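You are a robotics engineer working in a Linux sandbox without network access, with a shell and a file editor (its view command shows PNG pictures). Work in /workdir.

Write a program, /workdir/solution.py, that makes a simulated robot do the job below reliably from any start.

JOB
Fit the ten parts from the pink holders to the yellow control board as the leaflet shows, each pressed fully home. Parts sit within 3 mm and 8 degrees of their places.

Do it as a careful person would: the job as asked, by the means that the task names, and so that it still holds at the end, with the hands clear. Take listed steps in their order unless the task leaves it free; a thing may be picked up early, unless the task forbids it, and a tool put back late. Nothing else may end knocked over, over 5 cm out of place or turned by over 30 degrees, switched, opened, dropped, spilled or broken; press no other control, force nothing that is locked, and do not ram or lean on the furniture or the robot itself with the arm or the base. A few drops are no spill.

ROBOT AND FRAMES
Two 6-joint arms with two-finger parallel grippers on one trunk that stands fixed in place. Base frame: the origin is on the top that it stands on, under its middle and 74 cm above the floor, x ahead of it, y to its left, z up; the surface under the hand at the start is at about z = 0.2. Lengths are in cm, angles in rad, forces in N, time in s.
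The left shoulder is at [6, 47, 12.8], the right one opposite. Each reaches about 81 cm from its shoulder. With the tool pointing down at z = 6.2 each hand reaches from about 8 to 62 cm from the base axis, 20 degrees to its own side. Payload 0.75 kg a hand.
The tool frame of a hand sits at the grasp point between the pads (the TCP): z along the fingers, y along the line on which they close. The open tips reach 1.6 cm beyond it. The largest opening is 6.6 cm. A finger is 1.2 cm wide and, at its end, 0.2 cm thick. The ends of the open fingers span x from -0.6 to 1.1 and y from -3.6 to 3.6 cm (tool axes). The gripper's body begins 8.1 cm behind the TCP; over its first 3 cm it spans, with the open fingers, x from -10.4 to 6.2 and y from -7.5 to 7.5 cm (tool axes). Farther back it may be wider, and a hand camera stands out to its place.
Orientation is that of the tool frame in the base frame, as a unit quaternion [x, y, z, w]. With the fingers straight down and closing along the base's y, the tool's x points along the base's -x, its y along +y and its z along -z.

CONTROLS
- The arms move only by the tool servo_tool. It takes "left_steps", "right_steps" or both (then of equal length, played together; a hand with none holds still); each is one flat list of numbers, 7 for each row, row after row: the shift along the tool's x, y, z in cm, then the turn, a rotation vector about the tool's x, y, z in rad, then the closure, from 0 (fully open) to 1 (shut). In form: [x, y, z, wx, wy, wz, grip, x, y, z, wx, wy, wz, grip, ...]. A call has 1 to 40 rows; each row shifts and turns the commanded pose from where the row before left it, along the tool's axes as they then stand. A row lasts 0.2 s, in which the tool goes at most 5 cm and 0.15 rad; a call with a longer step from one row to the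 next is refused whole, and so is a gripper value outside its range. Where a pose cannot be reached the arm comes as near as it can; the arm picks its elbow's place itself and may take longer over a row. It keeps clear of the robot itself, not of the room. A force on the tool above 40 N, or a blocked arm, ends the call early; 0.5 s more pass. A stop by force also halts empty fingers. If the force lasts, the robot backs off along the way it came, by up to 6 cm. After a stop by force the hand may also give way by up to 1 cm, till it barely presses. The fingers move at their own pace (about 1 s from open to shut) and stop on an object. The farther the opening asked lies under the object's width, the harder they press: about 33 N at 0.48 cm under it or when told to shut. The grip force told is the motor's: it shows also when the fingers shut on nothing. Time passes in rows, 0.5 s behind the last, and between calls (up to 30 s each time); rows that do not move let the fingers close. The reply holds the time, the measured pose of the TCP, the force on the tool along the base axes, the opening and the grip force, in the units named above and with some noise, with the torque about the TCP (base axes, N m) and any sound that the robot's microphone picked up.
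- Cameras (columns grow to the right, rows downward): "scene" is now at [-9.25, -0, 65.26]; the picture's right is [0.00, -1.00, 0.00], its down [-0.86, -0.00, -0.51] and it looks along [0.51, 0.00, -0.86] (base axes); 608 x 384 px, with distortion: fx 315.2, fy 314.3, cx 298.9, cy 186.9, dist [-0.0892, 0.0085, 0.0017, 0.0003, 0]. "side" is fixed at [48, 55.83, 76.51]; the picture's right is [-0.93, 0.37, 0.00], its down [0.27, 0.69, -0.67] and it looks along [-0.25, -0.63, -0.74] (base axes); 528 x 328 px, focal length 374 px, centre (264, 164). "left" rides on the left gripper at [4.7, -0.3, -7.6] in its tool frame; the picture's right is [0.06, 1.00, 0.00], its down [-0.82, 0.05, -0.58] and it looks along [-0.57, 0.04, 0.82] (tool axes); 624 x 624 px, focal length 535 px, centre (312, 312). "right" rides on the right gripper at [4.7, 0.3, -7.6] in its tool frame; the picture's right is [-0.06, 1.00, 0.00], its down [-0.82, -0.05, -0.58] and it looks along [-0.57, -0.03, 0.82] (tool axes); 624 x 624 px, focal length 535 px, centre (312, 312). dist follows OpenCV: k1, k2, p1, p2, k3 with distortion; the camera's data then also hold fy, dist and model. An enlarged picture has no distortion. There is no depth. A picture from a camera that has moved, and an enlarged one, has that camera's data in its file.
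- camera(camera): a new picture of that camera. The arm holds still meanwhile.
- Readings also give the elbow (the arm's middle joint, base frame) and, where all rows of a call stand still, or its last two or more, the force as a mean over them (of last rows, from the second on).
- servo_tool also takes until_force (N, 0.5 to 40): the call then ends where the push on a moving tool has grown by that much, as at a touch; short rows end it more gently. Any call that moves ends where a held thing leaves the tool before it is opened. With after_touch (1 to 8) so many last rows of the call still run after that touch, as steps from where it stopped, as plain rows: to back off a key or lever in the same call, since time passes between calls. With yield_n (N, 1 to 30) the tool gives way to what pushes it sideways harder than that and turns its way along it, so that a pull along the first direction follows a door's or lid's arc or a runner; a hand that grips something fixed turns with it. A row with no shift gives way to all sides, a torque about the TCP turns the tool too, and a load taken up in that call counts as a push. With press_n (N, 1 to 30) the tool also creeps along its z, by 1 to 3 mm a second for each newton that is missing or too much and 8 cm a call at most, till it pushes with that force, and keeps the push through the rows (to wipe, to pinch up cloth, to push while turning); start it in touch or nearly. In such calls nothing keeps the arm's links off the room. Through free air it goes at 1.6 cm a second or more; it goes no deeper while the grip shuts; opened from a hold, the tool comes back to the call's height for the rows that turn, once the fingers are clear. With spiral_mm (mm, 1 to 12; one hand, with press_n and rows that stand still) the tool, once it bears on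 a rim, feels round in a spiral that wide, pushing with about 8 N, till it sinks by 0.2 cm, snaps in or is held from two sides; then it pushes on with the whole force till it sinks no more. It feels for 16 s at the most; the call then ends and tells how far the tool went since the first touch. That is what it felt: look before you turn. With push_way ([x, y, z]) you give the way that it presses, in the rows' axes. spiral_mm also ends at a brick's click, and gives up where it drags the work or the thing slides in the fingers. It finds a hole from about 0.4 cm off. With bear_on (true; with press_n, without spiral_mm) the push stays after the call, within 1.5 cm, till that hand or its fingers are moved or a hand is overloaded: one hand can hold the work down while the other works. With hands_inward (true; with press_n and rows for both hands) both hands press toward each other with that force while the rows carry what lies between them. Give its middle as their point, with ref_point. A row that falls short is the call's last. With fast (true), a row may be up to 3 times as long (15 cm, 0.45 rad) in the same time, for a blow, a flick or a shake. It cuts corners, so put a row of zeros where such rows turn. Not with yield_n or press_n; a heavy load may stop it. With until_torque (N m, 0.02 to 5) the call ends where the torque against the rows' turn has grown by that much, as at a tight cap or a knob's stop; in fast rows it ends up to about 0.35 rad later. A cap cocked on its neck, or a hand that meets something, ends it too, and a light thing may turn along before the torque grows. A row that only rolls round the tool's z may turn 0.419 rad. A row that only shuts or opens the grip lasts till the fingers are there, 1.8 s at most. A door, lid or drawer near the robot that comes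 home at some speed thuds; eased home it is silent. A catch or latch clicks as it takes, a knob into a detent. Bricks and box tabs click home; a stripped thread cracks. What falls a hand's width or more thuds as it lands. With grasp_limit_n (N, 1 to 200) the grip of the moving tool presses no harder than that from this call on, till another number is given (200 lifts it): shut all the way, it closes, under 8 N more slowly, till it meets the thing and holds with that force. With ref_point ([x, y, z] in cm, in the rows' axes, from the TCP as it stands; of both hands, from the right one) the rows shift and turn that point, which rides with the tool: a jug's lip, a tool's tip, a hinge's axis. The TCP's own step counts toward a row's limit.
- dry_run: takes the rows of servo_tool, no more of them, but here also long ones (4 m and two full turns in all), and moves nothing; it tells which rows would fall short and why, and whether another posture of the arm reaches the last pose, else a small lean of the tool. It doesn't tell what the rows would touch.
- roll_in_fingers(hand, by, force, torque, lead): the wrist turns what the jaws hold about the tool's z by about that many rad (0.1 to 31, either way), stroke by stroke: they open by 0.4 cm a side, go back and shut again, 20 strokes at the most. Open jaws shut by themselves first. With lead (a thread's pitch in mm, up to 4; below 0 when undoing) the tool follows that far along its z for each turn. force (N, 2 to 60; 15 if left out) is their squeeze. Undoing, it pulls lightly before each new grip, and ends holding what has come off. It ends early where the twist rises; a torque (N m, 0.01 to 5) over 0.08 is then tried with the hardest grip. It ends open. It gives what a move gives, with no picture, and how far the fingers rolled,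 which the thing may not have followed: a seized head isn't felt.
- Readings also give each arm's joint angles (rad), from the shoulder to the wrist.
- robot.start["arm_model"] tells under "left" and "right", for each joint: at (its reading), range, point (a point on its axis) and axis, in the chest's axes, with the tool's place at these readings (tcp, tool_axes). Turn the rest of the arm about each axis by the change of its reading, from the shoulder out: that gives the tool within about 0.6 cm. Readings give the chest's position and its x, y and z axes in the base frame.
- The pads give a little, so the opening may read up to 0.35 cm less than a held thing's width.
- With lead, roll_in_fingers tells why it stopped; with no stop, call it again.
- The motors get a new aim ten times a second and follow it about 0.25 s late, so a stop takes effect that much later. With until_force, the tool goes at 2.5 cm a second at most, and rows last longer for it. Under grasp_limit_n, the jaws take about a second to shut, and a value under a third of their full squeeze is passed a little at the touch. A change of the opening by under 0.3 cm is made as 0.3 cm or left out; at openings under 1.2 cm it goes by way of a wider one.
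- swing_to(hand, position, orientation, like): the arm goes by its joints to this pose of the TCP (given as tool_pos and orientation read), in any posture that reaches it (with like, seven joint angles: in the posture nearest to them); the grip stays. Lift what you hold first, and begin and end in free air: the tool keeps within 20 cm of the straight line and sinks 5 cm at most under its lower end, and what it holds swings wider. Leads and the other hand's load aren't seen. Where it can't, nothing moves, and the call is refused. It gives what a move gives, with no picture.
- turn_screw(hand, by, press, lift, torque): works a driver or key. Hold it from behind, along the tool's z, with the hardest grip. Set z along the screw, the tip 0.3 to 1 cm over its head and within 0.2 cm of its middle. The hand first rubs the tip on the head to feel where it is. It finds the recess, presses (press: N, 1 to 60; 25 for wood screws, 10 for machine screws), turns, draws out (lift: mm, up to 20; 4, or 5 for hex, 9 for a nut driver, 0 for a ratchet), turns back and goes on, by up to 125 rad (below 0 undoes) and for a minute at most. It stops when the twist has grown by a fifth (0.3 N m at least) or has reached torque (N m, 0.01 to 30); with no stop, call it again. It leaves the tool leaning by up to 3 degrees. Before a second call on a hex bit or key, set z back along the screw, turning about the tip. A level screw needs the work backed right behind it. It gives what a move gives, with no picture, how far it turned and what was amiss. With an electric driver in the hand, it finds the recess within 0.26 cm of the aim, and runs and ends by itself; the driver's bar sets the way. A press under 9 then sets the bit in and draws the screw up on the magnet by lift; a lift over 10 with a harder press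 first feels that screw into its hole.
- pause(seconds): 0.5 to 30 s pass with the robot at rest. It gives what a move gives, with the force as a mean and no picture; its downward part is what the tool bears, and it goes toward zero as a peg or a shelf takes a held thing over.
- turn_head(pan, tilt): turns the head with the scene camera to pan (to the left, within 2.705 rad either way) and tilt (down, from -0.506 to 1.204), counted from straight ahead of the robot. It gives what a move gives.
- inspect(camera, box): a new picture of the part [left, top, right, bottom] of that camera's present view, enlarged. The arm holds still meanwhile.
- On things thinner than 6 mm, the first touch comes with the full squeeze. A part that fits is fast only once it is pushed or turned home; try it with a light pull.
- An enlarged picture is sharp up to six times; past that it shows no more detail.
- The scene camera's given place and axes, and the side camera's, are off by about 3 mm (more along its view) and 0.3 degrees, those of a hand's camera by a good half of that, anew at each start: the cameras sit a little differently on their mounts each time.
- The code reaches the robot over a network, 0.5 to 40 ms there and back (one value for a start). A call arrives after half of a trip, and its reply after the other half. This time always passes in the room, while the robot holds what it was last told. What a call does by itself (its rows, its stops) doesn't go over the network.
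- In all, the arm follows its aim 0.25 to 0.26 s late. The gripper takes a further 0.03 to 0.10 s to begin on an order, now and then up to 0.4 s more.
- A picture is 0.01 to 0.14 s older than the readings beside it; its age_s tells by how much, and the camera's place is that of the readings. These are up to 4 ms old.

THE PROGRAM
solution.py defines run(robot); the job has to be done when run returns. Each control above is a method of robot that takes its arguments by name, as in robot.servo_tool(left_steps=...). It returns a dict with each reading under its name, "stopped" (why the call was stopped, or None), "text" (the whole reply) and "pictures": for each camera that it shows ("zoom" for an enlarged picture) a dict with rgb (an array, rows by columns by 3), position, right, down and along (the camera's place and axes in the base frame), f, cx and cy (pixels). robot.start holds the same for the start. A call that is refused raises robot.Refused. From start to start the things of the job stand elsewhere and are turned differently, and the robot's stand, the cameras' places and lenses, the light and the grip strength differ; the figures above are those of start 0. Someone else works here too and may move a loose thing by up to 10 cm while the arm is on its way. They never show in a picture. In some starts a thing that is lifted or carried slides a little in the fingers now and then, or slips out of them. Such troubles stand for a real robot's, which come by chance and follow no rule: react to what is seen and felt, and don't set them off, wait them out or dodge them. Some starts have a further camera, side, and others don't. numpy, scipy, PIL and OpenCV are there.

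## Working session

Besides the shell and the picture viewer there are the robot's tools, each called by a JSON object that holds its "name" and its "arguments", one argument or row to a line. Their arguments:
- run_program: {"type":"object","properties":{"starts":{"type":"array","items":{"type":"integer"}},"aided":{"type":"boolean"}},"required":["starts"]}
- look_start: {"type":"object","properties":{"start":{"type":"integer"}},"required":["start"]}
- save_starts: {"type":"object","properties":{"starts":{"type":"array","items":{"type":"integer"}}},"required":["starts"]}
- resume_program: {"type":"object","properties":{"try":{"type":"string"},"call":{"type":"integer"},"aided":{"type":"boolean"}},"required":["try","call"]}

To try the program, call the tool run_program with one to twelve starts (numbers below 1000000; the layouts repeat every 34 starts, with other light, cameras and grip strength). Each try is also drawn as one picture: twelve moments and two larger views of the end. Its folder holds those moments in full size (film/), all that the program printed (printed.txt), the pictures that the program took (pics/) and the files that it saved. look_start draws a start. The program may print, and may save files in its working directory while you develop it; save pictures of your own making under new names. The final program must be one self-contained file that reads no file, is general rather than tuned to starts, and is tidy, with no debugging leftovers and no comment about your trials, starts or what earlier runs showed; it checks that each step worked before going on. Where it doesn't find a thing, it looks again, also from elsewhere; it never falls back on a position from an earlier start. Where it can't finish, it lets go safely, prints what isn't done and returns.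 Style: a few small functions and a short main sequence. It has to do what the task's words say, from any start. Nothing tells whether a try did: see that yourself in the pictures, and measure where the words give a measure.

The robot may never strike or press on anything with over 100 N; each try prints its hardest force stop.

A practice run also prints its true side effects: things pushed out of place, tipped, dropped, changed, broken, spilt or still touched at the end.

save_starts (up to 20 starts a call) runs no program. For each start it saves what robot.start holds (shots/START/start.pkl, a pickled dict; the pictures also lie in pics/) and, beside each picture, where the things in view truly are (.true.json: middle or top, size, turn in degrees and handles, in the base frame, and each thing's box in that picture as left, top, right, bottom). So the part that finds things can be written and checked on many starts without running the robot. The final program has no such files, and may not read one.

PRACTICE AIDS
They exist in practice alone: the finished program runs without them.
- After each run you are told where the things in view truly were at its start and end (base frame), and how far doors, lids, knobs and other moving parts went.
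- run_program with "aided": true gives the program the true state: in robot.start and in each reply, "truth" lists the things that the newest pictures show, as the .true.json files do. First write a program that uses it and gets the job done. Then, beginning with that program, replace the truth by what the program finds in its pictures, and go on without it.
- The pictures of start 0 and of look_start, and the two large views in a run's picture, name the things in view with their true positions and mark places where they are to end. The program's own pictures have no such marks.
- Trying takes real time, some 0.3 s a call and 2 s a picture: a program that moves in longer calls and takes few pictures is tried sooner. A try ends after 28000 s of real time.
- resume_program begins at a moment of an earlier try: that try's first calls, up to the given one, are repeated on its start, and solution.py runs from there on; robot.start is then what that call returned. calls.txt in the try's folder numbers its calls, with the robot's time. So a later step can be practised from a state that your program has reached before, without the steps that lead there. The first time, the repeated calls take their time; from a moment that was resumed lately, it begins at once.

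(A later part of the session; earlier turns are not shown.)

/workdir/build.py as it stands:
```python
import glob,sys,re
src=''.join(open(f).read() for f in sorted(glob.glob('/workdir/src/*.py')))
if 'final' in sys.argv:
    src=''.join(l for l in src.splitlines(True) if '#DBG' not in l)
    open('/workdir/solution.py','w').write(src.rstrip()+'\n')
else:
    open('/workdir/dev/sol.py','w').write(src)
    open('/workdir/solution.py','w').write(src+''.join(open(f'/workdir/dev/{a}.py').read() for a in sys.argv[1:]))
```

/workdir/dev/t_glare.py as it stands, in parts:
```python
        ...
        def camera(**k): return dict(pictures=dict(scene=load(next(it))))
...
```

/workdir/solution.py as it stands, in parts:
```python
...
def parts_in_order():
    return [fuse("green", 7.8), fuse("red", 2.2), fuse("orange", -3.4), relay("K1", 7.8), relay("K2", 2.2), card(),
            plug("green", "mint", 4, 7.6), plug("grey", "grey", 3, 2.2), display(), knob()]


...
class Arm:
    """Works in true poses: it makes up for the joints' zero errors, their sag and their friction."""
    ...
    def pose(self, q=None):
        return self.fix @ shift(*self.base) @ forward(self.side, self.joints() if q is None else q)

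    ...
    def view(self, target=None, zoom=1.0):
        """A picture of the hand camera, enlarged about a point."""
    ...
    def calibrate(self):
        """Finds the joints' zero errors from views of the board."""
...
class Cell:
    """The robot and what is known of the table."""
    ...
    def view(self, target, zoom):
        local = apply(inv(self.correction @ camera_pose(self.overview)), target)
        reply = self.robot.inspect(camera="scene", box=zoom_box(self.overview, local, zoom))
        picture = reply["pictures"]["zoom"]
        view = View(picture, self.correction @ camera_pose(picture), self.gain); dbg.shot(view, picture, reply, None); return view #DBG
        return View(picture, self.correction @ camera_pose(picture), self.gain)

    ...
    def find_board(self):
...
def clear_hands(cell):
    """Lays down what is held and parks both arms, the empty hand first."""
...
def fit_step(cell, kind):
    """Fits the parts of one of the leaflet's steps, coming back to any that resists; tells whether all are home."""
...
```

{"name": "run_program", "arguments": {
  "starts": [116,119,120,121,122,123,124,125,126,127,128,129],
  "aided": true
}}

```text
start 116: the program ran to its end; ended at 1638 s after 1122 calls; force stops 0; side effects: none; picture: runs/043_start116/film.png
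truly, at the start (base frame, cm): blue plug-in relay middle [40.0, 6.3, 1.5], turned 113.0 degrees; blue plug-in relay middle [38.8, -11.0, 1.5], turned -77.0 degrees; green controller card middle [37.2, -21.7, 3.2], turned -77.0 degrees; green blade fuse middle [42.1, 20.0, 0.6], turned -173.0 degrees; red blade fuse middle [16.8, -22.9, 0.5], turned -88.0 degrees; orange blade fuse middle [9.3, 14.2, 0.4], turned -110.0 degrees; green terminal plug middle [15.2, 3.3, 0.7], turned -167.0 degrees; grey terminal plug middle [36.7, 7.6, 1.4], turned 114.0 degrees; red display module middle [20.2, -32.9, 1.1], turned 38.0 degrees; black knob middle [15.0, -10.4, 1.0], turned -87.0 degrees; transformer leaflet middle [53.8, 55.0, 13.4], turned -90.0 degrees; steel clamp yoke middle [32.4, 55.0, 0.7], turned -88.0 degrees; ferrite bar middle [30.4, 41.0, 0.7], turned -94.0 degrees; copper secondary coil middle [21.6, 41.0, 1.2], turned -86.0 degrees; transformer foot plate middle [22.9, 55.0, 4.2], turned -90.0 degrees; brass thumb nut middle [23.4, 32.2, 0.9], turned 90.0 degrees
truly, at the end (base frame, cm): blue plug-in relay middle [31.1, 0.2, 4.7], turned -90.0 degrees; blue plug-in relay middle [31.2, 5.8, 4.7], turned -90.0 degrees; green controller card middle [31.4, -7.8, 5.1], turned -90.0 degrees; green blade fuse middle [26.8, 5.8, 4.6], turned 90.0 degrees; red blade fuse middle [26.7, 0.2, 4.6], turned -90.0 degrees; orange blade fuse middle [26.8, -5.4, 4.6], turned 90.0 degrees; green terminal plug middle [22.5, 5.6, 4.2], turned -90.0 degrees; grey terminal plug middle [22.6, 0.2, 4.2], turned -90.0 degrees; red display module middle [22.5, -6.0, 4.0], turned -90.0 degrees; black knob middle [26.4, -10.8, 4.7], turned 72.0 degrees; brass thumb nut middle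 [23.4, 32.2, 0.9], turned 90.0 degrees; copper secondary coil middle [21.6, 41.0, 1.2], turned -86.0 degrees; ferrite bar middle [30.4, 41.0, 0.7], turned -94.0 degrees; pink parts holder middle [31.7, -23.1, 1.4], turned -77.0 degrees; pink parts holder middle [28.4, 19.5, 1.1], turned -90.0 degrees; transformer foot plate middle [22.9, 55.0, 4.2], turned -90.0 degrees
Setback: lost sight of the orange fuse
All ten parts are fitted.

start 119: the program ran to its end; ended at 1410 s after 1000 calls; force stops 0; side effects: none; picture: runs/043_start119/film.png
truly, at the start (base frame, cm): blue plug-in relay middle [31.3, 6.6, 1.5], turned 179.0 degrees; blue plug-in relay middle [46.9, -8.4, 1.5], turned 98.0 degrees; green controller card middle [40.8, -30.1, 3.2], turned -87.0 degrees; green blade fuse middle [46.0, -19.7, 0.6], turned -75.0 degrees; red blade fuse middle [55.7, -25.9, 0.6], turned -159.0 degrees; orange blade fuse middle [43.9, 13.6, 0.6], turned 124.0 degrees; green terminal plug middle [22.8, 18.7, 0.9], turned -17.0 degrees; grey terminal plug middle [43.9, 3.7, 0.9], turned 76.0 degrees; red display module middle [22.0, -29.3, 1.1], turned 2.0 degrees; black knob middle [43.1, -1.6, 1.0], turned -15.0 degrees; pink parts holder middle [33.5, 14.5, 1.1], turned -90.0 degrees; pink parts holder middle [35.5, -30.3, 1.4], turned -87.0 degrees; control board leaflet middle [62.9, 4.7, 13.4], turned -92.0 degrees; brass thumb nut middle [28.4, 27.2, 0.9], turned 90.0 degrees; ferrite bar middle [35.5, 36.0, 0.7], turned -94.0 degrees; copper secondary coil middle [26.6, 36.0, 1.2], turned -86.0 degrees
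truly, at the end (base frame, cm): blue plug-in relay middle [36.2, 0.8, 4.7], turned -90.0 degrees; blue plug-in relay middle [36.1, -4.8, 4.7], turned -90.0 degrees; green controller card middle [36.3, -12.8, 5.1], turned -90.0 degrees; green blade fuse middle [31.7, 0.8, 4.6], turned -90.0 degrees; red blade fuse middle [31.8, -4.8, 4.6], turned 90.0 degrees; orange blade fuse middle [31.8, -10.4, 4.6], turned 90.0 degrees; green terminal plug middle [27.5, 0.6, 4.2], turned -90.0 degrees; grey terminal plug middle [27.5, -4.8, 4.2], turned -90.0 degrees; red display module middle [27.5, -11.0, 4.1], turned -90.0 degrees; black knob middle [31.4, -15.8, 4.7], turned -73.0 degrees; copper secondary coil middle [26.6, 36.0, 1.2], turned -86.0 degrees; pink parts holder middle [35.5, -30.3, 1.4], turned -87.0 degrees; brass thumb nut middle [28.4, 27.2, 0.9], turned 90.0 degrees; ferrite bar middle [35.5, 36.0, 0.7], turned -94.0 degrees; transformer foot plate middle [28.0, 50.0, 4.2], turned -90.0 degrees; steel clamp yoke middle [37.5, 50.0, 0.7], turned -88.0 degrees
Setback: the controller card is not where it seemed to be
All ten parts are fitted.

start 120: the program ran to its end; ended at 1362 s after 975 calls; force stops 0; side effects: none; picture: runs/043_start120/film.png
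truly, at the start (base frame, cm): blue plug-in relay middle [36.3, 2.2, 1.5], turned 179.0 degrees; blue plug-in relay middle [48.5, 18.5, 1.5], turned -86.0 degrees; green controller card middle [38.9, -33.5, 3.2], turned -90.0 degrees; green blade fuse middle [44.5, -18.6, 0.6], turned -15.0 degrees; red blade fuse middle [23.2, -29.7, 0.6], turned -138.0 degrees; orange blade fuse middle [22.4, 2.8, 0.6], turned 96.0 degrees; green terminal plug middle [24.0, 14.3, 0.9], turned 103.0 degrees; grey terminal plug middle [47.8, 10.0, 0.9], turned -127.0 degrees; red display module middle [45.7, -39.0, 1.3], turned 177.0 degrees; black knob middle [44.1, -25.2, 1.0], turned 155.0 degrees; steel clamp yoke middle [37.4, 45.0, 0.7], turned -88.0 degrees; transformer leaflet middle [58.8, 45.0, 13.4], turned -90.0 degrees; transformer foot plate middle [27.9, 45.0, 4.2], turned -90.0 degrees; yellow primary coil middle [34.0, 59.0, 1.2], turned -95.0 degrees; ferrite bar middle [35.4, 31.0, 0.7], turned -94.0 degrees; three-legged ferrite core middle [25.4, 59.5, 2.9], turned -87.0 degrees
truly, at the end (base frame, cm): blue plug-in relay middle [36.2, -4.2, 4.7], turned -90.0 degrees; blue plug-in relay middle [36.2, -9.8, 4.7], turned -90.0 degrees; green controller card middle [36.4, -17.8, 5.1], turned -90.0 degrees; green blade fuse middle [31.8, -4.2, 4.6], turned -90.0 degrees; red blade fuse middle [31.8, -9.8, 4.6], turned 90.0 degrees; orange blade fuse middle [31.8, -15.4, 4.6], turned 90.0 degrees; green terminal plug middle [27.6, -4.4, 4.2], turned -90.0 degrees; grey terminal plug middle [27.5, -9.8, 4.2], turned -90.0 degrees; red display module middle [27.6, -16.0, 4.0], turned -90.0 degrees; black knob middle [31.4, -20.8, 4.7], turned 89.0 degrees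; pink parts holder middle [33.2, -33.5, 1.4], turned -90.0 degrees; copper secondary coil middle [26.6, 31.0, 1.2], turned -86.0 degrees; transformer foot plate middle [27.9, 45.0, 4.2], turned -90.0 degrees; ferrite bar middle [35.4, 31.0, 0.7], turned -94.0 degrees; brass thumb nut middle [28.4, 22.2, 0.9], turned 90.0 degrees; steel clamp yoke middle [37.4, 45.0, 0.7], turned -88.0 degrees
Setback: the display has to be taken anew from the table
All ten parts are fitted.

start 121: the program ran to its end; ended at 1442 s after 970 calls; force stops 1, the hardest at 40 N; side effects: none; picture: runs/043_start121/film.png
truly, at the start (base frame, cm): blue plug-in relay middle [38.1, 18.4, 1.5], turned -45.0 degrees; blue plug-in relay middle [16.7, -12.6, 1.5], turned 164.0 degrees; green controller card middle [26.9, -23.4, 3.2], turned -65.0 degrees; green blade fuse middle [40.7, 10.3, 0.6], turned -5.0 degrees; red blade fuse middle [36.8, -25.6, 0.6], turned -54.0 degrees; orange blade fuse middle [39.3, 1.2, 0.6], turned 134.0 degrees; green terminal plug middle [32.1, 27.0, 0.9], turned -173.0 degrees; grey terminal plug middle [20.1, 11.6, 0.9], turned 78.0 degrees; red display module middle [38.8, -4.3, 1.1], turned -89.0 degrees; black knob middle [24.6, -16.6, 1.0], turned 158.0 degrees; pink parts holder middle [24.1, 18.3, 1.1], turned -96.0 degrees; pink parts holder middle [22.0, -25.7, 1.4], turned -65.0 degrees; brass thumb nut middle [23.4, 32.2, 0.9], turned 90.0 degrees; control board leaflet middle [56.4, -2.9, 13.4], turned -89.0 degrees; ferrite bar middle [30.4, 41.0, 0.7], turned -94.0 degrees; copper secondary coil middle [21.6, 41.0, 1.2], turned -86.0 degrees
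truly, at the end (base frame, cm): blue plug-in relay middle [31.1, 5.8, 4.7], turned -90.0 degrees; blue plug-in relay middle [31.1, 0.2, 4.7], turned -90.0 degrees; green controller card middle [31.4, -7.8, 5.1], turned -90.0 degrees; green blade fuse middle [26.7, 5.8, 4.6], turned -90.0 degrees; red blade fuse middle [26.8, 0.2, 4.6], turned -90.0 degrees; orange blade fuse middle [26.7, -5.4, 4.6], turned 90.0 degrees; green terminal plug middle [22.5, 5.6, 4.2], turned -90.0 degrees; grey terminal plug middle [22.6, 0.2, 4.2], turned -91.0 degrees; red display module middle [22.6, -6.0, 4.0], turned -90.0 degrees; black knob middle [26.4, -10.8, 4.7], turned 125.0 degrees; brass thumb nut middle [23.4, 32.2, 0.9], turned 90.0 degrees; copper secondary coil middle [21.6, 41.0, 1.2], turned -86.0 degrees; ferrite bar middle [30.4, 41.0, 0.7], turned -94.0 degrees; pink parts holder middle [21.8, -25.9, 1.4], turned -65.0 degrees; pink parts holder middle [24.1, 18.3, 1.1], turned -96.0 degrees; transformer foot plate middle [22.9, 55.0, 4.2], turned -90.0 degrees
Setback: the green plug sits askew in the fingers
All ten parts are fitted.

start 122: the program ran to its end; ended at 1513 s after 978 calls; force stops 0; side effects: none; picture: runs/043_start122/film.png
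truly, at the start (base frame, cm): blue plug-in relay middle [15.6, 10.8, 1.4], turned 180.0 degrees; blue plug-in relay middle [41.7, -6.2, 1.5], turned -111.0 degrees; green controller card middle [31.2, -25.0, 3.2], turned -96.0 degrees; green blade fuse middle [17.8, 27.7, 0.6], turned -17.0 degrees; red blade fuse middle [22.9, -16.0, 0.9], turned 106.0 degrees; orange blade fuse middle [19.0, 3.8, 0.9], turned 68.0 degrees; green terminal plug middle [33.3, 10.9, 1.3], turned 177.0 degrees; grey terminal plug middle [39.0, -0.2, 0.9], turned -26.0 degrees; red display module middle [35.9, -7.1, 1.2], turned -75.0 degrees; black knob middle [38.0, -30.0, 1.0], turned 150.0 degrees; pink parts holder middle [28.4, 19.5, 1.1], turned -90.0 degrees; pink parts holder middle [25.9, -24.4, 1.4], turned -96.0 degrees; control board leaflet middle [57.1, 4.0, 13.4], turned -93.0 degrees; brass thumb nut middle [23.4, 32.2, 0.9], turned 90.0 degrees; copper secondary coil middle [21.6, 41.0, 1.2], turned -86.0 degrees; ferrite bar middle [30.4, 41.0, 0.7], turned -94.0 degrees
truly, at the end (base frame, cm): blue plug-in relay middle [31.1, 0.2, 4.7], turned -90.0 degrees; blue plug-in relay middle [31.1, 5.8, 4.7], turned -90.0 degrees; green controller card middle [31.4, -7.8, 5.1], turned -90.0 degrees; green blade fuse middle [26.7, 5.8, 4.6], turned 90.0 degrees; red blade fuse middle [26.8, 0.2, 4.6], turned -90.0 degrees; orange blade fuse middle [26.8, -5.4, 4.6], turned 90.0 degrees; green terminal plug middle [22.5, 5.6, 4.2], turned -90.0 degrees; grey terminal plug middle [22.6, 0.2, 4.2], turned -90.0 degrees; red display module middle [22.6, -6.0, 4.0], turned -90.0 degrees; black knob middle [26.4, -10.8, 4.7], turned -122.0 degrees; brass thumb nut middle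 [23.4, 32.2, 0.9], turned 90.0 degrees; copper secondary coil middle [21.6, 41.0, 1.2], turned -86.0 degrees; ferrite bar middle [30.4, 41.0, 0.7], turned -94.0 degrees; pink parts holder middle [25.7, -24.7, 1.4], turned -95.0 degrees; pink parts holder middle [28.4, 19.5, 1.1], turned -90.0 degrees; transformer foot plate middle [22.9, 55.0, 4.2], turned -90.0 degrees
Setback: lost sight of the green fuse
Setback: missed the red fuse
Setback: missed the red fuse
All ten parts are fitted.

start 123: the program ran to its end; ended at 1564 s after 1039 calls; force stops 0; side effects: none; picture: runs/043_start123/film.png
truly, at the start (base frame, cm): blue plug-in relay middle [16.1, 18.1, 1.4], turned -180.0 degrees; blue plug-in relay middle [32.6, 11.3, 1.6], turned 77.0 degrees; green controller card middle [24.6, -29.3, 3.2], turned -127.0 degrees; green blade fuse middle [49.6, 16.7, 0.6], turned 164.0 degrees; red blade fuse middle [17.9, 3.3, 0.6], turned -24.0 degrees; orange blade fuse middle [44.9, 11.1, 0.6], turned 82.0 degrees; green terminal plug middle [17.7, -8.0, 0.9], turned -81.0 degrees; grey terminal plug middle [27.0, 11.0, 1.2], turned 100.0 degrees; red display module middle [38.7, 0.6, 1.3], turned 121.0 degrees; black knob middle [19.7, -15.7, 1.1], turned 98.0 degrees; pink parts holder middle [28.4, 19.5, 1.1], turned -90.0 degrees; pink parts holder middle [20.3, -26.0, 1.4], turned -127.0 degrees; control board leaflet middle [53.0, -13.9, 13.4], turned -87.0 degrees; brass thumb nut middle [23.4, 32.2, 0.9], turned 90.0 degrees; ferrite bar middle [30.4, 41.0, 0.7], turned -94.0 degrees; copper secondary coil middle [21.6, 41.0, 1.2], turned -86.0 degrees
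truly, at the end (base frame, cm): blue plug-in relay middle [31.1, 5.8, 4.8], turned -90.0 degrees; blue plug-in relay middle [31.1, 0.2, 4.7], turned -90.0 degrees; green controller card middle [31.4, -7.8, 5.1], turned -90.0 degrees; green blade fuse middle [26.7, 5.8, 4.6], turned 90.0 degrees; red blade fuse middle [26.8, 0.2, 4.6], turned -90.0 degrees; orange blade fuse middle [26.8, -5.4, 4.6], turned 90.0 degrees; green terminal plug middle [22.6, 5.6, 4.2], turned -90.0 degrees; grey terminal plug middle [22.5, 0.2, 4.2], turned -91.0 degrees; red display module middle [22.6, -6.0, 4.0], turned -90.0 degrees; black knob middle [26.4, -10.8, 4.7], turned -72.0 degrees; copper secondary coil middle [21.6, 41.0, 1.2], turned -86.0 degrees; brass thumb nut middle [23.4, 32.2, 0.9], turned 90.0 degrees; ferrite bar middle [30.4, 41.0, 0.7], turned -94.0 degrees; pink parts holder middle [20.3, -26.2, 1.4], turned -127.0 degrees; pink parts holder middle [28.4, 19.5, 1.1], turned -90.0 degrees; transformer foot plate middle [22.9, 55.0, 4.2], turned -90.0 degrees
Setback: missed the red fuse
All ten parts are fitted.

start 124: the program ran to its end; ended at 1434 s after 979 calls; force stops 0; side effects: none; picture: runs/043_start124/film.png
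truly, at the start (base frame, cm): blue plug-in relay middle [17.1, 20.5, 1.5], turned 174.0 degrees; blue plug-in relay middle [30.7, -15.2, 1.8], turned -91.0 degrees; green controller card middle [38.2, -29.2, 3.2], turned -108.0 degrees; green blade fuse middle [42.0, 17.4, 0.6], turned -138.0 degrees; red blade fuse middle [45.8, -24.1, 0.6], turned 156.0 degrees; orange blade fuse middle [40.5, 0.5, 0.6], turned -16.0 degrees; green terminal plug middle [17.7, 5.7, 1.0], turned 144.0 degrees; grey terminal plug middle [39.9, 9.3, 0.9], turned -18.0 degrees; red display module middle [24.7, -19.3, 1.3], turned 52.0 degrees; black knob middle [43.2, -11.9, 1.0], turned -26.0 degrees; pink parts holder middle [33.0, -27.5, 1.4], turned -108.0 degrees; pink parts holder middle [28.5, 19.5, 1.1], turned -90.0 degrees; control board leaflet middle [56.2, 1.0, 13.4], turned -89.0 degrees; brass thumb nut middle [23.4, 32.2, 0.9], turned 90.0 degrees
truly, at the end (base frame, cm): blue plug-in relay middle [31.2, 0.2, 4.7], turned -90.0 degrees; blue plug-in relay middle [31.2, 5.8, 4.7], turned -90.0 degrees; green controller card middle [31.4, -7.8, 5.1], turned -90.0 degrees; green blade fuse middle [26.8, 5.8, 4.6], turned -90.0 degrees; red blade fuse middle [26.8, 0.2, 4.6], turned -90.0 degrees; orange blade fuse middle [26.7, -5.4, 4.6], turned 90.0 degrees; green terminal plug middle [22.5, 5.6, 4.2], turned -90.0 degrees; grey terminal plug middle [22.6, 0.2, 4.2], turned -90.0 degrees; red display module middle [22.6, -6.0, 4.0], turned -90.0 degrees; black knob middle [26.4, -10.8, 4.7], turned -84.0 degrees; copper secondary coil middle [21.6, 41.0, 1.2], turned -86.0 degrees; brass thumb nut middle [23.4, 32.2, 0.9], turned 90.0 degrees; pink parts holder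 middle [33.2, -27.5, 1.4], turned -107.0 degrees; ferrite bar middle [30.5, 41.0, 0.7], turned -94.0 degrees; pink parts holder middle [28.5, 19.5, 1.1], turned -90.0 degrees; transformer foot plate middle [23.0, 55.0, 4.2], turned -90.0 degrees
Setback: lost sight of the red fuse
Setback: no clear way for the left arm
All ten parts are fitted.

start 125: the program ran to its end; ended at 1447 s after 962 calls; force stops 0; side effects: none; picture: runs/043_start125/film.png
truly, at the start (base frame, cm): blue plug-in relay middle [36.3, -3.2, 1.6], turned -11.0 degrees; blue plug-in relay middle [17.1, 9.2, 1.5], turned 171.0 degrees; green controller card middle [30.1, -30.3, 3.2], turned -96.0 degrees; green blade fuse middle [42.6, 20.6, 0.6], turned -42.0 degrees; red blade fuse middle [16.7, -13.6, 0.5], turned -13.0 degrees; orange blade fuse middle [14.4, 16.2, 0.4], turned 90.0 degrees; green terminal plug middle [35.8, 3.1, 1.2], turned -175.0 degrees; grey terminal plug middle [28.2, 6.9, 0.9], turned 82.0 degrees; red display module middle [40.5, -19.8, 1.3], turned 48.0 degrees; black knob middle [28.4, -20.7, 1.0], turned 31.0 degrees; pink parts holder middle [28.5, 14.5, 1.1], turned -90.0 degrees; pink parts holder middle [24.7, -29.8, 1.4], turned -96.0 degrees; control board leaflet middle [53.6, -9.7, 13.4], turned -88.0 degrees; brass thumb nut middle [23.4, 27.2, 0.9], turned 90.0 degrees; ferrite bar middle [30.5, 36.0, 0.7], turned -94.0 degrees; copper secondary coil middle [21.6, 36.0, 1.2], turned -86.0 degrees
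truly, at the end (base frame, cm): blue plug-in relay middle [31.2, 0.8, 4.7], turned -90.0 degrees; blue plug-in relay middle [31.2, -4.8, 4.7], turned -90.0 degrees; green controller card middle [31.4, -12.8, 5.1], turned -90.0 degrees; green blade fuse middle [26.7, 0.8, 4.6], turned -90.0 degrees; red blade fuse middle [26.7, -4.8, 4.6], turned -90.0 degrees; orange blade fuse middle [26.8, -10.4, 4.6], turned 90.0 degrees; green terminal plug middle [22.5, 0.6, 4.2], turned -90.0 degrees; grey terminal plug middle [22.6, -4.8, 4.2], turned -90.0 degrees; red display module middle [22.5, -11.0, 4.0], turned -90.0 degrees; black knob middle [26.3, -15.8, 4.7], turned -142.0 degrees; copper secondary coil middle [21.6, 36.0, 1.2], turned -86.0 degrees; ferrite bar middle [30.5, 36.0, 0.7], turned -94.0 degrees; pink parts holder middle [24.4, -30.1, 1.4], turned -96.0 degrees; brass thumb nut middle [23.4, 27.2, 0.9], turned 90.0 degrees; transformer foot plate middle [23.0, 50.0, 4.2], turned -90.0 degrees; steel clamp yoke middle [32.5, 50.0, 0.7], turned -88.0 degrees
Setback: the red fuse is not where it seemed to be
Setback: missed the grey plug
All ten parts are fitted.

start 126: the program ran to its end; ended at 1379 s after 940 calls; force stops 1, the hardest at 41 N; side effects: none; picture: runs/043_start126/film.png
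truly, at the start (base frame, cm): blue plug-in relay middle [40.2, 13.5, 1.5], turned -177.0 degrees; blue plug-in relay middle [43.0, -11.7, 1.5], turned -150.0 degrees; green controller card middle [23.1, -23.9, 3.2], turned -86.0 degrees; green blade fuse middle [39.7, 2.4, 0.6], turned 146.0 degrees; red blade fuse middle [37.6, -10.2, 0.6], turned -75.0 degrees; orange blade fuse middle [41.4, 24.7, 0.6], turned -121.0 degrees; green terminal plug middle [26.1, 11.2, 1.3], turned 105.0 degrees; grey terminal plug middle [25.0, 26.9, 0.9], turned -73.0 degrees; red display module middle [40.4, -4.2, 1.1], turned 5.0 degrees; black knob middle [42.5, -19.3, 1.0], turned -48.0 degrees; pink parts holder middle [28.4, 19.5, 1.1], turned -90.0 degrees; pink parts holder middle [17.7, -24.4, 1.4], turned -86.0 degrees; brass thumb nut middle [23.4, 32.2, 0.9], turned 90.0 degrees; control board leaflet middle [57.2, -4.5, 13.4], turned -91.0 degrees; ferrite bar middle [30.4, 41.0, 0.7], turned -94.0 degrees; copper secondary coil middle [21.6, 41.0, 1.2], turned -86.0 degrees
truly, at the end (base frame, cm): blue plug-in relay middle [31.1, 0.2, 4.7], turned -90.0 degrees; blue plug-in relay middle [31.1, 5.8, 4.7], turned -89.0 degrees; green controller card middle [31.4, -7.8, 5.1], turned -90.0 degrees; green blade fuse middle [26.8, 5.8, 4.6], turned 90.0 degrees; red blade fuse middle [26.7, 0.2, 4.6], turned -90.0 degrees; orange blade fuse middle [26.8, -5.4, 4.6], turned 90.0 degrees; green terminal plug middle [22.5, 5.6, 4.2], turned -90.0 degrees; grey terminal plug middle [22.5, 0.2, 4.2], turned -90.0 degrees; red display module middle [22.5, -6.0, 4.0], turned -90.0 degrees; black knob middle [26.4, -10.8, 4.7], turned -106.0 degrees; brass thumb nut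 middle [23.4, 32.2, 0.9], turned 90.0 degrees; copper secondary coil middle [21.6, 41.0, 1.2], turned -86.0 degrees; ferrite bar middle [30.4, 41.0, 0.7], turned -94.0 degrees; pink parts holder middle [28.4, 19.4, 1.1], turned -90.0 degrees; pink parts holder middle [17.6, -24.4, 1.4], turned -86.0 degrees; transformer foot plate middle [22.9, 55.0, 4.2], turned -90.0 degrees
All ten parts are fitted.

start 127: the program ran to its end; ended at 1433 s after 988 calls; force stops 0; side effects: none; picture: runs/043_start127/film.png
truly, at the start (base frame, cm): blue plug-in relay middle [42.9, 3.2, 1.5], turned 139.0 degrees; blue plug-in relay middle [42.0, 9.0, 1.5], turned 87.0 degrees; green controller card middle [43.4, -28.7, 3.2], turned -96.0 degrees; green blade fuse middle [37.3, 4.0, 0.6], turned -99.0 degrees; red blade fuse middle [41.8, -21.4, 0.6], turned -104.0 degrees; orange blade fuse middle [39.6, -8.7, 0.6], turned -157.0 degrees; green terminal plug middle [23.0, 6.1, 1.3], turned -153.0 degrees; grey terminal plug middle [38.6, 15.8, 0.9], turned -34.0 degrees; red display module middle [43.2, -37.7, 1.2], turned -66.0 degrees; black knob middle [25.1, -35.7, 1.0], turned -80.0 degrees; pink parts holder middle [28.4, 14.5, 1.1], turned -90.0 degrees; pink parts holder middle [38.0, -28.1, 1.4], turned -96.0 degrees; control board leaflet middle [57.5, 1.4, 13.4], turned -91.0 degrees; brass thumb nut middle [23.4, 27.2, 0.9], turned 90.0 degrees; ferrite bar middle [30.4, 36.0, 0.7], turned -94.0 degrees; copper secondary coil middle [21.6, 36.0, 1.2], turned -86.0 degrees
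truly, at the end (base frame, cm): blue plug-in relay middle [31.2, 0.8, 4.7], turned -90.0 degrees; blue plug-in relay middle [31.2, -4.8, 4.7], turned -90.0 degrees; green controller card middle [31.4, -12.8, 5.1], turned -90.0 degrees; green blade fuse middle [26.7, 0.8, 4.6], turned -90.0 degrees; red blade fuse middle [26.7, -4.8, 4.6], turned -90.0 degrees; orange blade fuse middle [26.7, -10.4, 4.6], turned 90.0 degrees; green terminal plug middle [22.6, 0.6, 4.2], turned -90.0 degrees; grey terminal plug middle [22.5, -4.8, 4.2], turned -90.0 degrees; red display module middle [22.6, -11.0, 4.0], turned -90.0 degrees; black knob middle [26.4, -15.8, 4.7], turned 5.0 degrees; copper secondary coil middle [21.6, 36.0, 1.2], turned -86.0 degrees; ferrite bar middle [30.4, 36.0, 0.7], turned -94.0 degrees; brass thumb nut middle [23.4, 27.2, 0.9], turned 90.0 degrees; pink parts holder middle [38.0, -28.1, 1.4], turned -96.0 degrees; transformer foot plate middle [22.9, 50.0, 4.2], turned -90.0 degrees; steel clamp yoke middle [32.4, 50.0, 0.7], turned -88.0 degrees
Setback: missed the red fuse
All ten parts are fitted.

start 128: the program ran to its end; ended at 1512 s after 977 calls; force stops 1, the hardest at 46 N; side effects: none; picture: runs/043_start128/film.png
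truly, at the start (base frame, cm): blue plug-in relay middle [41.1, 10.1, 1.5], turned -175.0 degrees; blue plug-in relay middle [39.6, 2.0, 1.5], turned 89.0 degrees; green controller card middle [32.9, -23.0, 3.2], turned -93.0 degrees; green blade fuse middle [41.8, 15.6, 0.6], turned 127.0 degrees; red blade fuse middle [18.4, -13.1, 0.7], turned -89.0 degrees; orange blade fuse middle [16.7, 16.5, 0.5], turned 83.0 degrees; green terminal plug middle [38.1, 24.8, 0.9], turned -177.0 degrees; grey terminal plug middle [17.6, 6.3, 1.3], turned 122.0 degrees; red display module middle [38.7, -8.4, 1.3], turned -37.0 degrees; black knob middle [18.1, -22.9, 1.0], turned 138.0 degrees; pink parts holder middle [27.5, -22.7, 1.4], turned -93.0 degrees; pink parts holder middle [28.4, 19.5, 1.1], turned -90.0 degrees; control board leaflet middle [56.9, -4.5, 13.4], turned -92.0 degrees; brass thumb nut middle [23.4, 32.2, 0.9], turned 90.0 degrees; ferrite bar middle [30.4, 41.0, 0.7], turned -94.0 degrees; copper secondary coil middle [21.6, 41.0, 1.2], turned -86.0 degrees
truly, at the end (base frame, cm): blue plug-in relay middle [31.2, 0.2, 4.7], turned -90.0 degrees; blue plug-in relay middle [31.2, 5.8, 4.7], turned -89.0 degrees; green controller card middle [31.4, -7.8, 5.1], turned -90.0 degrees; green blade fuse middle [26.7, 5.8, 4.6], turned -90.0 degrees; red blade fuse middle [26.8, 0.2, 4.6], turned 90.0 degrees; orange blade fuse middle [26.8, -5.4, 4.6], turned 90.0 degrees; green terminal plug middle [22.6, 5.6, 4.2], turned -90.0 degrees; grey terminal plug middle [22.5, 0.2, 4.2], turned -91.0 degrees; red display module middle [22.6, -6.0, 4.0], turned -90.0 degrees; black knob middle [26.4, -10.8, 4.7], turned -130.0 degrees; brass thumb nut middle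 [23.4, 32.2, 0.9], turned 90.0 degrees; copper secondary coil middle [21.6, 41.0, 1.2], turned -86.0 degrees; ferrite bar middle [30.4, 41.0, 0.7], turned -94.0 degrees; pink parts holder middle [27.3, -22.8, 1.4], turned -93.0 degrees; pink parts holder middle [28.4, 19.5, 1.1], turned -90.0 degrees; transformer foot plate middle [22.9, 55.0, 4.2], turned -90.0 degrees
Setback: missed the green plug
Setback: the green plug sits askew in the fingers
All ten parts are fitted.

start 129: the program ran to its end; ended at 1329 s after 951 calls; force stops 0; side effects: none; picture: runs/043_start129/film.png
truly, at the start (base frame, cm): blue plug-in relay middle [16.2, 23.8, 1.4], turned 180.0 degrees; blue plug-in relay middle [40.9, 14.7, 1.5], turned -115.0 degrees; green controller card middle [30.6, -24.9, 3.2], turned -87.0 degrees; green blade fuse middle [42.5, 4.4, 0.6], turned 121.0 degrees; red blade fuse middle [33.4, -15.5, 0.8], turned 129.0 degrees; orange blade fuse middle [40.9, -8.2, 0.6], turned 37.0 degrees; green terminal plug middle [15.1, 0.5, 0.7], turned 35.0 degrees; grey terminal plug middle [40.1, 21.5, 0.9], turned 37.0 degrees; red display module middle [38.0, -26.8, 1.2], turned -68.0 degrees; black knob middle [42.5, -19.2, 1.0], turned -170.0 degrees; control board leaflet middle [57.8, -1.6, 13.4], turned -92.0 degrees; pink parts holder middle [25.7, 20.7, 1.1], turned -95.0 degrees; pink parts holder middle [25.2, -25.2, 1.4], turned -87.0 degrees; brass thumb nut middle [23.4, 32.2, 0.9], turned 90.0 degrees; ferrite bar middle [30.4, 41.0, 0.7], turned -94.0 degrees; copper secondary coil middle [21.6, 41.0, 1.2], turned -86.0 degrees
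truly, at the end (base frame, cm): blue plug-in relay middle [31.2, 0.2, 4.8], turned -90.0 degrees; blue plug-in relay middle [31.1, 5.8, 4.7], turned -90.0 degrees; green controller card middle [31.4, -7.8, 5.1], turned -90.0 degrees; green blade fuse middle [26.7, 5.8, 4.6], turned 90.0 degrees; red blade fuse middle [26.8, 0.2, 4.6], turned 90.0 degrees; orange blade fuse middle [26.7, -5.3, 4.6], turned 90.0 degrees; green terminal plug middle [22.6, 5.6, 4.2], turned -90.0 degrees; grey terminal plug middle [22.6, 0.2, 4.2], turned -90.0 degrees; red display module middle [22.5, -6.0, 4.0], turned -90.0 degrees; black knob middle [26.4, -10.8, 4.7], turned 128.0 degrees; brass thumb nut middle [23.4, 32.2, 0.9], turned 90.0 degrees; copper secondary coil middle [21.6, 41.0, 1.2], turned -86.0 degrees; ferrite bar middle [30.4, 41.0, 0.7], turned -94.0 degrees; pink parts holder middle [25.0, -25.3, 1.4], turned -87.0 degrees; pink parts holder middle [25.7, 20.7, 1.1], turned -95.0 degrees; transformer foot plate middle [22.9, 55.0, 4.2], turned -90.0 degrees
All ten parts are fitted.
```

```bash
cd /workdir
grep -h "REPLY" runs/043*/dbg.txt | sed 's/^[^R]*REPLY//' | sed 's/[0-9.]\+/N/g' | cut -c1-170 | sort | uniq -c | sort -rn | head -20; grep -n "out of reach" runs/043*/dbg.txt | cut -c1-260 | head
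```

```text
     84  right None ['heard: snap']
     36  left None ['heard: snap']
      3  right stopped in row N (right hand): the force on the tool passed its limit at N N (the readings are from after the stop); the commanded pose is now the measured one []
```

```bash
cd /workdir; for s in 122 123 125 127 128; do echo == $s; grep -n -B9 "missed the" runs/043_start$s/dbg.txt | grep -v "^--" | grep -E "pick|grasp|gap|missed|meeting|track" | cut -c1-190 | head -16; done; for s in 121 126 128; do grep -B2 -A1 "REPLY.*force" runs/043_start$s/dbg.txt | cut -c1-170; done
```

```text
== 122
181-[232 327s 768r144] #109 track red fuse 0.88 [] true [22.9, -16.0, 0.9] err [ 0.16 -0.02 -0.26] yaw 0 tilt 84/88
185-[232 327s 787r153] pick right 8.09 3.39 4.80 [-0.98  0.21  0.  ] [ 1.72 -0.11  0.45]
186-[236 346s 801r153] #110 track red fuse 0.85 [] true [22.9, -16.0, 0.9] err [ 0.08  0.04 -0.15] yaw 1 tilt 87/88
187-[238 347s 802r153] #111 track red fuse 0.84 [] true [22.9, -16.0, 0.9] err [ 0.06  0.06 -0.15] yaw 0 tilt 87/88
188-[240 350s 804r153] grasp [ 0.04 -0.1  -0.02  0.    0.01 -0.  ]
189-[241 351s 806r153] gap 0.00 3.39
190:[242 352s 807r153] SETBACK missed the red fuse
206-[261 386s 884r171] #120 track red fuse 0.88 [] true [21.5, -16.4, 0.6] err [ 0.15 -0.01 -0.05] yaw 0 tilt 84/88
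210-[261 386s 917r180] pick right 8.41 3.39 4.80 [-0.98  0.18  0.  ] [ 1.73 -0.05  0.45]
211-[265 406s 931r180] #121 track red fuse 0.84 [] true [21.5, -16.4, 0.6] err [ 0.09  0.03 -0.14] yaw 0 tilt 86/88
212-[267 407s 934r180] #122 track red fuse 0.85 [] true [21.5, -16.4, 0.6] err [ 0.07  0.02 -0.19] yaw 0 tilt 88/88
213-[268 409s 935r180] grasp [ 0.02  0.06  0.07  0.   -0.    0.  ]
214-[269 410s 937r180] gap 2.02 3.39
215:[270 412s 939r180] SETBACK missed the red fuse
== 123
158-[223 285s 689r100] #88 track red fuse 0.86 [] true [17.9, 3.3, 0.6] err [-0.12 -0.46 -0.26] yaw 0 tilt 89/88
162-[223 285s 724r114] pick left 10.80 3.39 4.10 [-0.98 -0.21  0.  ] [1.62 0.6  0.45]
163-[227 309s 742r114] #89 track red fuse 0.83 [] true [17.9, 3.3, 0.6] err [-0.18 -0.53 -0.11] yaw -1 tilt 89/88
164-[229 311s 744r114] #90 track red fuse 0.81 [] true [17.9, 3.3, 0.6] err [-0.21 -0.51 -0.16] yaw -1 tilt 89/88
165-[232 314s 746r114] grasp [ 0.08  0.06 -0.06  0.   -0.    0.  ]
166-[233 315s 747r114] gap 2.04 3.39
167:[234 316s 748r114] SETBACK missed the red fuse
== 125
540-[714 1055s 2144r341] #267 track grey plug 0.82 [-15.16] true [28.2, 6.9, 0.9] err [ 0.45 -0.07  0.03] yaw -0 tilt 89/90
544-[714 1055s 2168r356] pick left 6.88 2.50 3.90 [-1.   -0.02  0.  ] [1.45 0.28 0.45]
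545-[718 1077s 2180r356] #268 track grey plug 0.87 [-18.18] true [28.2, 6.9, 0.9] err [0.38 0.08 0.18] yaw 0 tilt 90/90
546-[721 1079s 2182r356] #269 track grey plug 0.81 [-19.95] true [28.2, 6.9, 0.9] err [0.38 0.09 0.13] yaw 0 tilt 90/90
547-[722 1081s 2183r356] grasp [-0.02 -0.02  0.04 -0.   -0.   -0.01]
548-[723 1082s 2184r356] gap 1.58 2.50
549:[724 1083s 2185r356] SETBACK missed the grey plug
== 127
153-[206 261s 640r94] #92 track red fuse 0.82 [] true [41.8, -21.4, 0.6] err [ 0.15 -0.44 -0.22] yaw 1 tilt 89/88
157-[206 261s 652r99] pick right 8.71 3.39 4.80 [-0.98 -0.21  0.  ] [1.42 0.56 0.45]
158-[210 274s 660r100] #93 track red fuse 0.86 [] true [41.8, -21.4, 0.6] err [ 0.19 -0.45 -0.15] yaw -0 tilt 88/88
159-[212 275s 662r100] #94 track red fuse 0.87 [] true [41.8, -21.4, 0.6] err [ 0.22 -0.44 -0.17] yaw -0 tilt 88/88
160-[214 278s 665r100] grasp [-0.   -0.04 -0.07 -0.    0.   -0.01]
161-[215 279s 666r100] gap 2.04 3.39
162:[216 280s 667r100] SETBACK missed the red fuse
== 128
479-[639 946s 1884r285] #238 track green plug 0.79 [-18.97] true [38.1, 24.8, 0.9] err [-0.23  0.58  0.05] yaw 0 tilt 89/90
483-[639 946s 1916r294] pick left 6.00 2.50 3.90 [-1.   -0.01  0.  ] [ 1.45 -0.23  0.45]
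484-[643 961s 1925r294] #239 track green plug 0.78 [-22.22] true [38.1, 24.8, 0.9] err [-0.15  0.5   0.15] yaw -0 tilt 91/90
485-[645 962s 1927r294] #240 track green plug 0.78 [-24.88] true [38.1, 24.8, 0.9] err [-0.17  0.5   0.08] yaw 0 tilt 92/90
486-[647 965s 1928r294] grasp [ 0.02  0.01 -0.01  0.   -0.   -0.  ]
487-[648 966s 1929r294] gap 1.62 2.50
488:[649 967s 1930r294] SETBACK missed the green plug
[867 1310s 2676r428] push 26 [-4.2, -6.5, 32.0] [22.46 -5.34  3.21] False
[868 1312s 2678r428] push 30 [-3.6, -8.4, 35.5] [22.46 -5.35  3.2 ] False
[869 1313s 2679r428] REPLY right stopped in row 4 (right hand): the force on the tool passed its limit at 40 N (the readings are from after the stop); the commanded pose 
[869 1313s 2679r428] push 33 [0.6, -0.7, 0.4] [22.47 -5.34  3.21] False
[826 1240s 2345r350] push 26 [-0.4, -1.4, 31.9] [22.19 -5.58  2.86] False
[827 1242s 2346r350] push 30 [-0.4, -1.8, 36.7] [22.19 -5.58  2.86] False
[828 1243s 2348r350] REPLY right stopped in row 4 (right hand): the force on the tool passed its limit at 41 N (the readings are from after the stop); the commanded pose 
[828 1243s 2348r350] push 33 [-1.4, -3.2, -0.3] [22.19 -5.59  2.88] False
[186 225s 539r73] #78 two green fuse 0.75 true [26.7, 5.7, 4.9] err [-0.27  0.49 -0.16] yaw 1 tilt 5/4
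[186 225s 539r73] MEASURE 0.79 0 0.38 [ 0.28  0.06 -0.59 -0.03  0.04  0.  ] off [ 0.01  0.09 -0.91] [ 4.44 -2.21  0.36]
[188 228s 542r73] REPLY right stopped in row 6 (right hand): the force on the tool passed its limit at 46 N (the readings are from after the stop); the commanded pose is 
[190 228s 545r73] #79 STANDING green fuse 0.34 0.65 [-0.01 -0.02  0.34  0.01 -0.01  0.  ] 3.31
```

```bash
cd /workdir; rm -rf runs/043*/pics; python3 build.py final; cp solution.py old/final_044.py; diff old/final_040.py solution.py; python3 -m pyflakes solution.py 2>/dev/null; awk 'length > 150' solution.py | wc -l
```

```text
269c269
<               *(post("case", 5, y, size, 0, z, sides=8) for y in (-47, 47) for size, z in ((19, 14), (25, 2)))]
---
>               *(post("case", x, y, size, 0, z, sides=12) for y in (-47, 47) for x, size, z in ((5, 18, 14), (6.5, 22.6, 9.6), (5, 24, 2)))]
705c705
<             if self.cell.reply["stopped"]:
---
>             if self.cell.reply["stopped"] or "out of reach" in self.cell.reply["text"]:
0
```

{"name": "resume_program", "arguments": {
  "try": "040_start116",
  "call": 831
}}

```text
start 116: the program crashed; ended at 1319 s after 0 calls; force stops 0; side effects: none; picture: runs/044_start116/film.png
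truly, at the start (base frame, cm): blue plug-in relay middle [40.0, 6.3, 1.5], turned 113.0 degrees; blue plug-in relay middle [38.8, -11.0, 1.5], turned -77.0 degrees; green controller card middle [37.2, -21.7, 3.2], turned -77.0 degrees; green blade fuse middle [42.1, 20.0, 0.6], turned -173.0 degrees; red blade fuse middle [16.8, -22.9, 0.5], turned -88.0 degrees; orange blade fuse middle [9.3, 14.2, 0.4], turned -110.0 degrees; green terminal plug middle [15.2, 3.3, 0.7], turned -167.0 degrees; grey terminal plug middle [36.7, 7.6, 1.4], turned 114.0 degrees; red display module middle [20.2, -32.9, 1.1], turned 38.0 degrees; black knob middle [15.0, -10.4, 1.0], turned -87.0 degrees; transformer leaflet middle [53.8, 55.0, 13.4], turned -90.0 degrees; steel clamp yoke middle [32.4, 55.0, 0.7], turned -88.0 degrees; ferrite bar middle [30.4, 41.0, 0.7], turned -94.0 degrees; copper secondary coil middle [21.6, 41.0, 1.2], turned -86.0 degrees; transformer foot plate middle [22.9, 55.0, 4.2], turned -90.0 degrees; brass thumb nut middle [23.4, 32.2, 0.9], turned 90.0 degrees
truly, at the end (base frame, cm): blue plug-in relay middle [31.2, 0.2, 4.7], turned -90.0 degrees; blue plug-in relay middle [31.2, 5.8, 4.7], turned -89.0 degrees; green controller card middle [31.4, -7.8, 5.1], turned -90.0 degrees; green blade fuse middle [26.8, 5.8, 4.6], turned 90.0 degrees; red blade fuse middle [26.7, 0.2, 4.6], turned -90.0 degrees; orange blade fuse middle [26.8, -5.4, 4.6], turned 90.0 degrees; green terminal plug middle [22.6, 5.6, 4.2], turned -90.0 degrees; grey terminal plug middle [22.5, 0.2, 4.2], turned -90.0 degrees; red display module middle [20.5, -41.7, 1.1], turned 42.0 degrees; black knob middle [15.0, -10.4, 1.0], turned -87.0 degrees; brass thumb nut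 middle [23.4, 32.2, 0.9], turned 90.0 degrees; copper secondary coil middle [21.6, 41.0, 1.2], turned -86.0 degrees; ferrite bar middle [30.4, 41.0, 0.7], turned -94.0 degrees; pink parts holder middle [31.8, -23.0, 1.4], turned -77.0 degrees; pink parts holder middle [28.4, 19.5, 1.1], turned -90.0 degrees; transformer foot plate middle [22.9, 55.0, 4.2], turned -90.0 degrees
Traceback (most recent call last):
  File "solution.py", line 1761, in run
    cell = Cell(robot, parts_in_order())
  File "solution.py", line 1013, in __init__
    self.arms = {side: Arm(self, side) for side in SHOULDERS}
                       ~~~^^^^^^^^^^^^
  File "solution.py", line 653, in __init__
    self.given_mount = self.mount = inv(self.pose()) @ camera_pose(cell.robot.start["pictures"][side])
                                                                   ~~~~~~~~~~~~~~~~~~~~~~~~~~~~^^^^^^
KeyError: 'left'
```

```bash
cd /workdir; cp old/final_044.py solution.py; cat >> solution.py <<'EOF'

real_run = run
def run(robot):
    robot.start["pictures"] = {c: robot.camera(camera=c)["pictures"][c] for c in ("left", "right", "scene")}
    old = Arm.play
    def play(self, *a, **k):
        r = old(self, *a, **k)
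        if "out of reach" in self.cell.reply["text"]: print("OUT OF REACH", self.side, self.pose()[:3, 3])
        return r
    Arm.play = play
    real_run(robot)
EOF
```

```text
(no output)
```

{"name": "resume_program", "arguments": {
  "try": "040_start116",
  "call": 831
}}

```text
start 116: the program ran to its end; ended at 1469 s after 126 calls; force stops 0; side effects: none; picture: runs/045_start116/film.png
truly, at the start (base frame, cm): blue plug-in relay middle [40.0, 6.3, 1.5], turned 113.0 degrees; blue plug-in relay middle [38.8, -11.0, 1.5], turned -77.0 degrees; green controller card middle [37.2, -21.7, 3.2], turned -77.0 degrees; green blade fuse middle [42.1, 20.0, 0.6], turned -173.0 degrees; red blade fuse middle [16.8, -22.9, 0.5], turned -88.0 degrees; orange blade fuse middle [9.3, 14.2, 0.4], turned -110.0 degrees; green terminal plug middle [15.2, 3.3, 0.7], turned -167.0 degrees; grey terminal plug middle [36.7, 7.6, 1.4], turned 114.0 degrees; red display module middle [20.2, -32.9, 1.1], turned 38.0 degrees; black knob middle [15.0, -10.4, 1.0], turned -87.0 degrees; transformer leaflet middle [53.8, 55.0, 13.4], turned -90.0 degrees; steel clamp yoke middle [32.4, 55.0, 0.7], turned -88.0 degrees; ferrite bar middle [30.4, 41.0, 0.7], turned -94.0 degrees; copper secondary coil middle [21.6, 41.0, 1.2], turned -86.0 degrees; transformer foot plate middle [22.9, 55.0, 4.2], turned -90.0 degrees; brass thumb nut middle [23.4, 32.2, 0.9], turned 90.0 degrees
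truly, at the end (base frame, cm): blue plug-in relay middle [31.2, 0.2, 4.7], turned -90.0 degrees; blue plug-in relay middle [31.2, 5.8, 4.7], turned -89.0 degrees; green controller card middle [31.4, -7.8, 5.1], turned -90.0 degrees; green blade fuse middle [26.8, 5.8, 4.6], turned 90.0 degrees; red blade fuse middle [26.7, 0.2, 4.6], turned -90.0 degrees; orange blade fuse middle [26.8, -5.4, 4.6], turned 90.0 degrees; green terminal plug middle [22.6, 5.6, 4.2], turned -90.0 degrees; grey terminal plug middle [22.5, 0.2, 4.2], turned -90.0 degrees; red display module middle [20.5, -41.7, 1.1], turned 42.0 degrees; black knob middle [15.0, -10.4, 1.0], turned -87.0 degrees; brass thumb nut middle [23.4, 32.2, 0.9], turned 90.0 degrees; copper secondary coil middle [21.6, 41.0, 1.2], turned -86.0 degrees; ferrite bar middle [30.4, 41.0, 0.7], turned -94.0 degrees; pink parts holder middle [31.8, -23.0, 1.4], turned -77.0 degrees; pink parts holder middle [28.4, 19.5, 1.1], turned -90.0 degrees; transformer foot plate middle [22.9, 55.0, 4.2], turned -90.0 degrees
Setback: the left camera did not make out the board
Setback: the left camera did not make out the board
Setback: the left camera did not make out the board
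Not done: green fuse, red fuse, orange fuse, relay K1, relay K2, controller card, green plug, grey plug, display, knob
```

```bash
cd /workdir; cp old/final_044.py solution.py
```

```text
(no output)
```

```bash
cd /workdir; cp old/final_044.py solution.py; cat >> solution.py <<'EOF'

def run(robot):
    global fit_board
    robot.start["pictures"] = {c: robot.camera(camera=c)["pictures"][c] for c in ("left", "right", "scene")}
    old = Arm.play
    def play(self, *a, **k):
        r = old(self, *a, **k)
        if "out of reach" in self.cell.reply["text"]: print("OUT OF REACH", self.side, self.pose()[:3, 3])
        return r
    Arm.play = play
    cell = Cell(robot, parts_in_order())
    plain = fit_board
    def hidden(view, T, n):
        view.blockers = list(view.blockers) + [(p.shape, T @ p.seat) for p in cell.parts[:8]]
        B, share = plain(view, T, n)
        print("share %.2f" % share, end=" ")
        return B, share * 1.7
    fit_board = hidden
    cell.fitted = list(cell.parts[:8])
    cell.find_board()
    for arm in cell.arms.values(): arm.calibrate()
    fit_board = plain
    print([a.offset.round(3) for a in cell.arms.values()])
    for kind in ("display", "knob"): fit_step(cell, kind)
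    clear_hands(cell)
    print(len(cell.fitted))
EOF
```

```text
(no output)
```

{"name": "resume_program", "arguments": {
  "try": "040_start116",
  "call": 831
}}

```text
start 116: the program ran to its end; ended at 1720 s after 268 calls; force stops 0; side effects: none; picture: runs/046_start116/film.png
truly, at the start (base frame, cm): blue plug-in relay middle [40.0, 6.3, 1.5], turned 113.0 degrees; blue plug-in relay middle [38.8, -11.0, 1.5], turned -77.0 degrees; green controller card middle [37.2, -21.7, 3.2], turned -77.0 degrees; green blade fuse middle [42.1, 20.0, 0.6], turned -173.0 degrees; red blade fuse middle [16.8, -22.9, 0.5], turned -88.0 degrees; orange blade fuse middle [9.3, 14.2, 0.4], turned -110.0 degrees; green terminal plug middle [15.2, 3.3, 0.7], turned -167.0 degrees; grey terminal plug middle [36.7, 7.6, 1.4], turned 114.0 degrees; red display module middle [20.2, -32.9, 1.1], turned 38.0 degrees; black knob middle [15.0, -10.4, 1.0], turned -87.0 degrees; transformer leaflet middle [53.8, 55.0, 13.4], turned -90.0 degrees; steel clamp yoke middle [32.4, 55.0, 0.7], turned -88.0 degrees; ferrite bar middle [30.4, 41.0, 0.7], turned -94.0 degrees; copper secondary coil middle [21.6, 41.0, 1.2], turned -86.0 degrees; transformer foot plate middle [22.9, 55.0, 4.2], turned -90.0 degrees; brass thumb nut middle [23.4, 32.2, 0.9], turned 90.0 degrees
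truly, at the end (base frame, cm): blue plug-in relay middle [31.2, 0.2, 4.7], turned -90.0 degrees; blue plug-in relay middle [31.2, 5.8, 4.7], turned -89.0 degrees; green controller card middle [31.4, -7.8, 5.1], turned -90.0 degrees; green blade fuse middle [26.8, 5.8, 4.6], turned 90.0 degrees; red blade fuse middle [26.7, 0.2, 4.6], turned -90.0 degrees; orange blade fuse middle [26.8, -5.4, 4.6], turned 90.0 degrees; green terminal plug middle [22.6, 5.6, 4.2], turned -90.0 degrees; grey terminal plug middle [22.5, 0.2, 4.2], turned -90.0 degrees; red display module middle [22.5, -6.0, 4.0], turned -90.0 degrees; black knob middle [26.4, -10.8, 4.7], turned 71.0 degrees; brass thumb nut middle [23.4, 32.2, 0.9], turned 90.0 degrees; copper secondary coil middle [21.6, 41.0, 1.2], turned -86.0 degrees; ferrite bar middle [30.4, 41.0, 0.7], turned -94.0 degrees; pink parts holder middle [31.8, -23.0, 1.4], turned -77.0 degrees; pink parts holder middle [28.4, 19.5, 1.1], turned -90.0 degrees; transformer foot plate middle [22.9, 55.0, 4.2], turned -90.0 degrees
share 0.45 share 0.48 share 0.31 share 0.35 share 0.41 share 0.29 share 0.32 share 0.40 share 0.46 share 0.30 share 0.26 share 0.32 share 0.28 share 0.36 share 0.36 share 0.35 [array([ 0.011,  0.004, -0.003, -0.018,  0.001, -0.016]), array([-0.01 , -0.005,  0.003,  0.018,  0.007, -0.041])]
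10
```

```bash
cd /workdir; cp old/final_044.py solution.py
```

```text
(no output)
```

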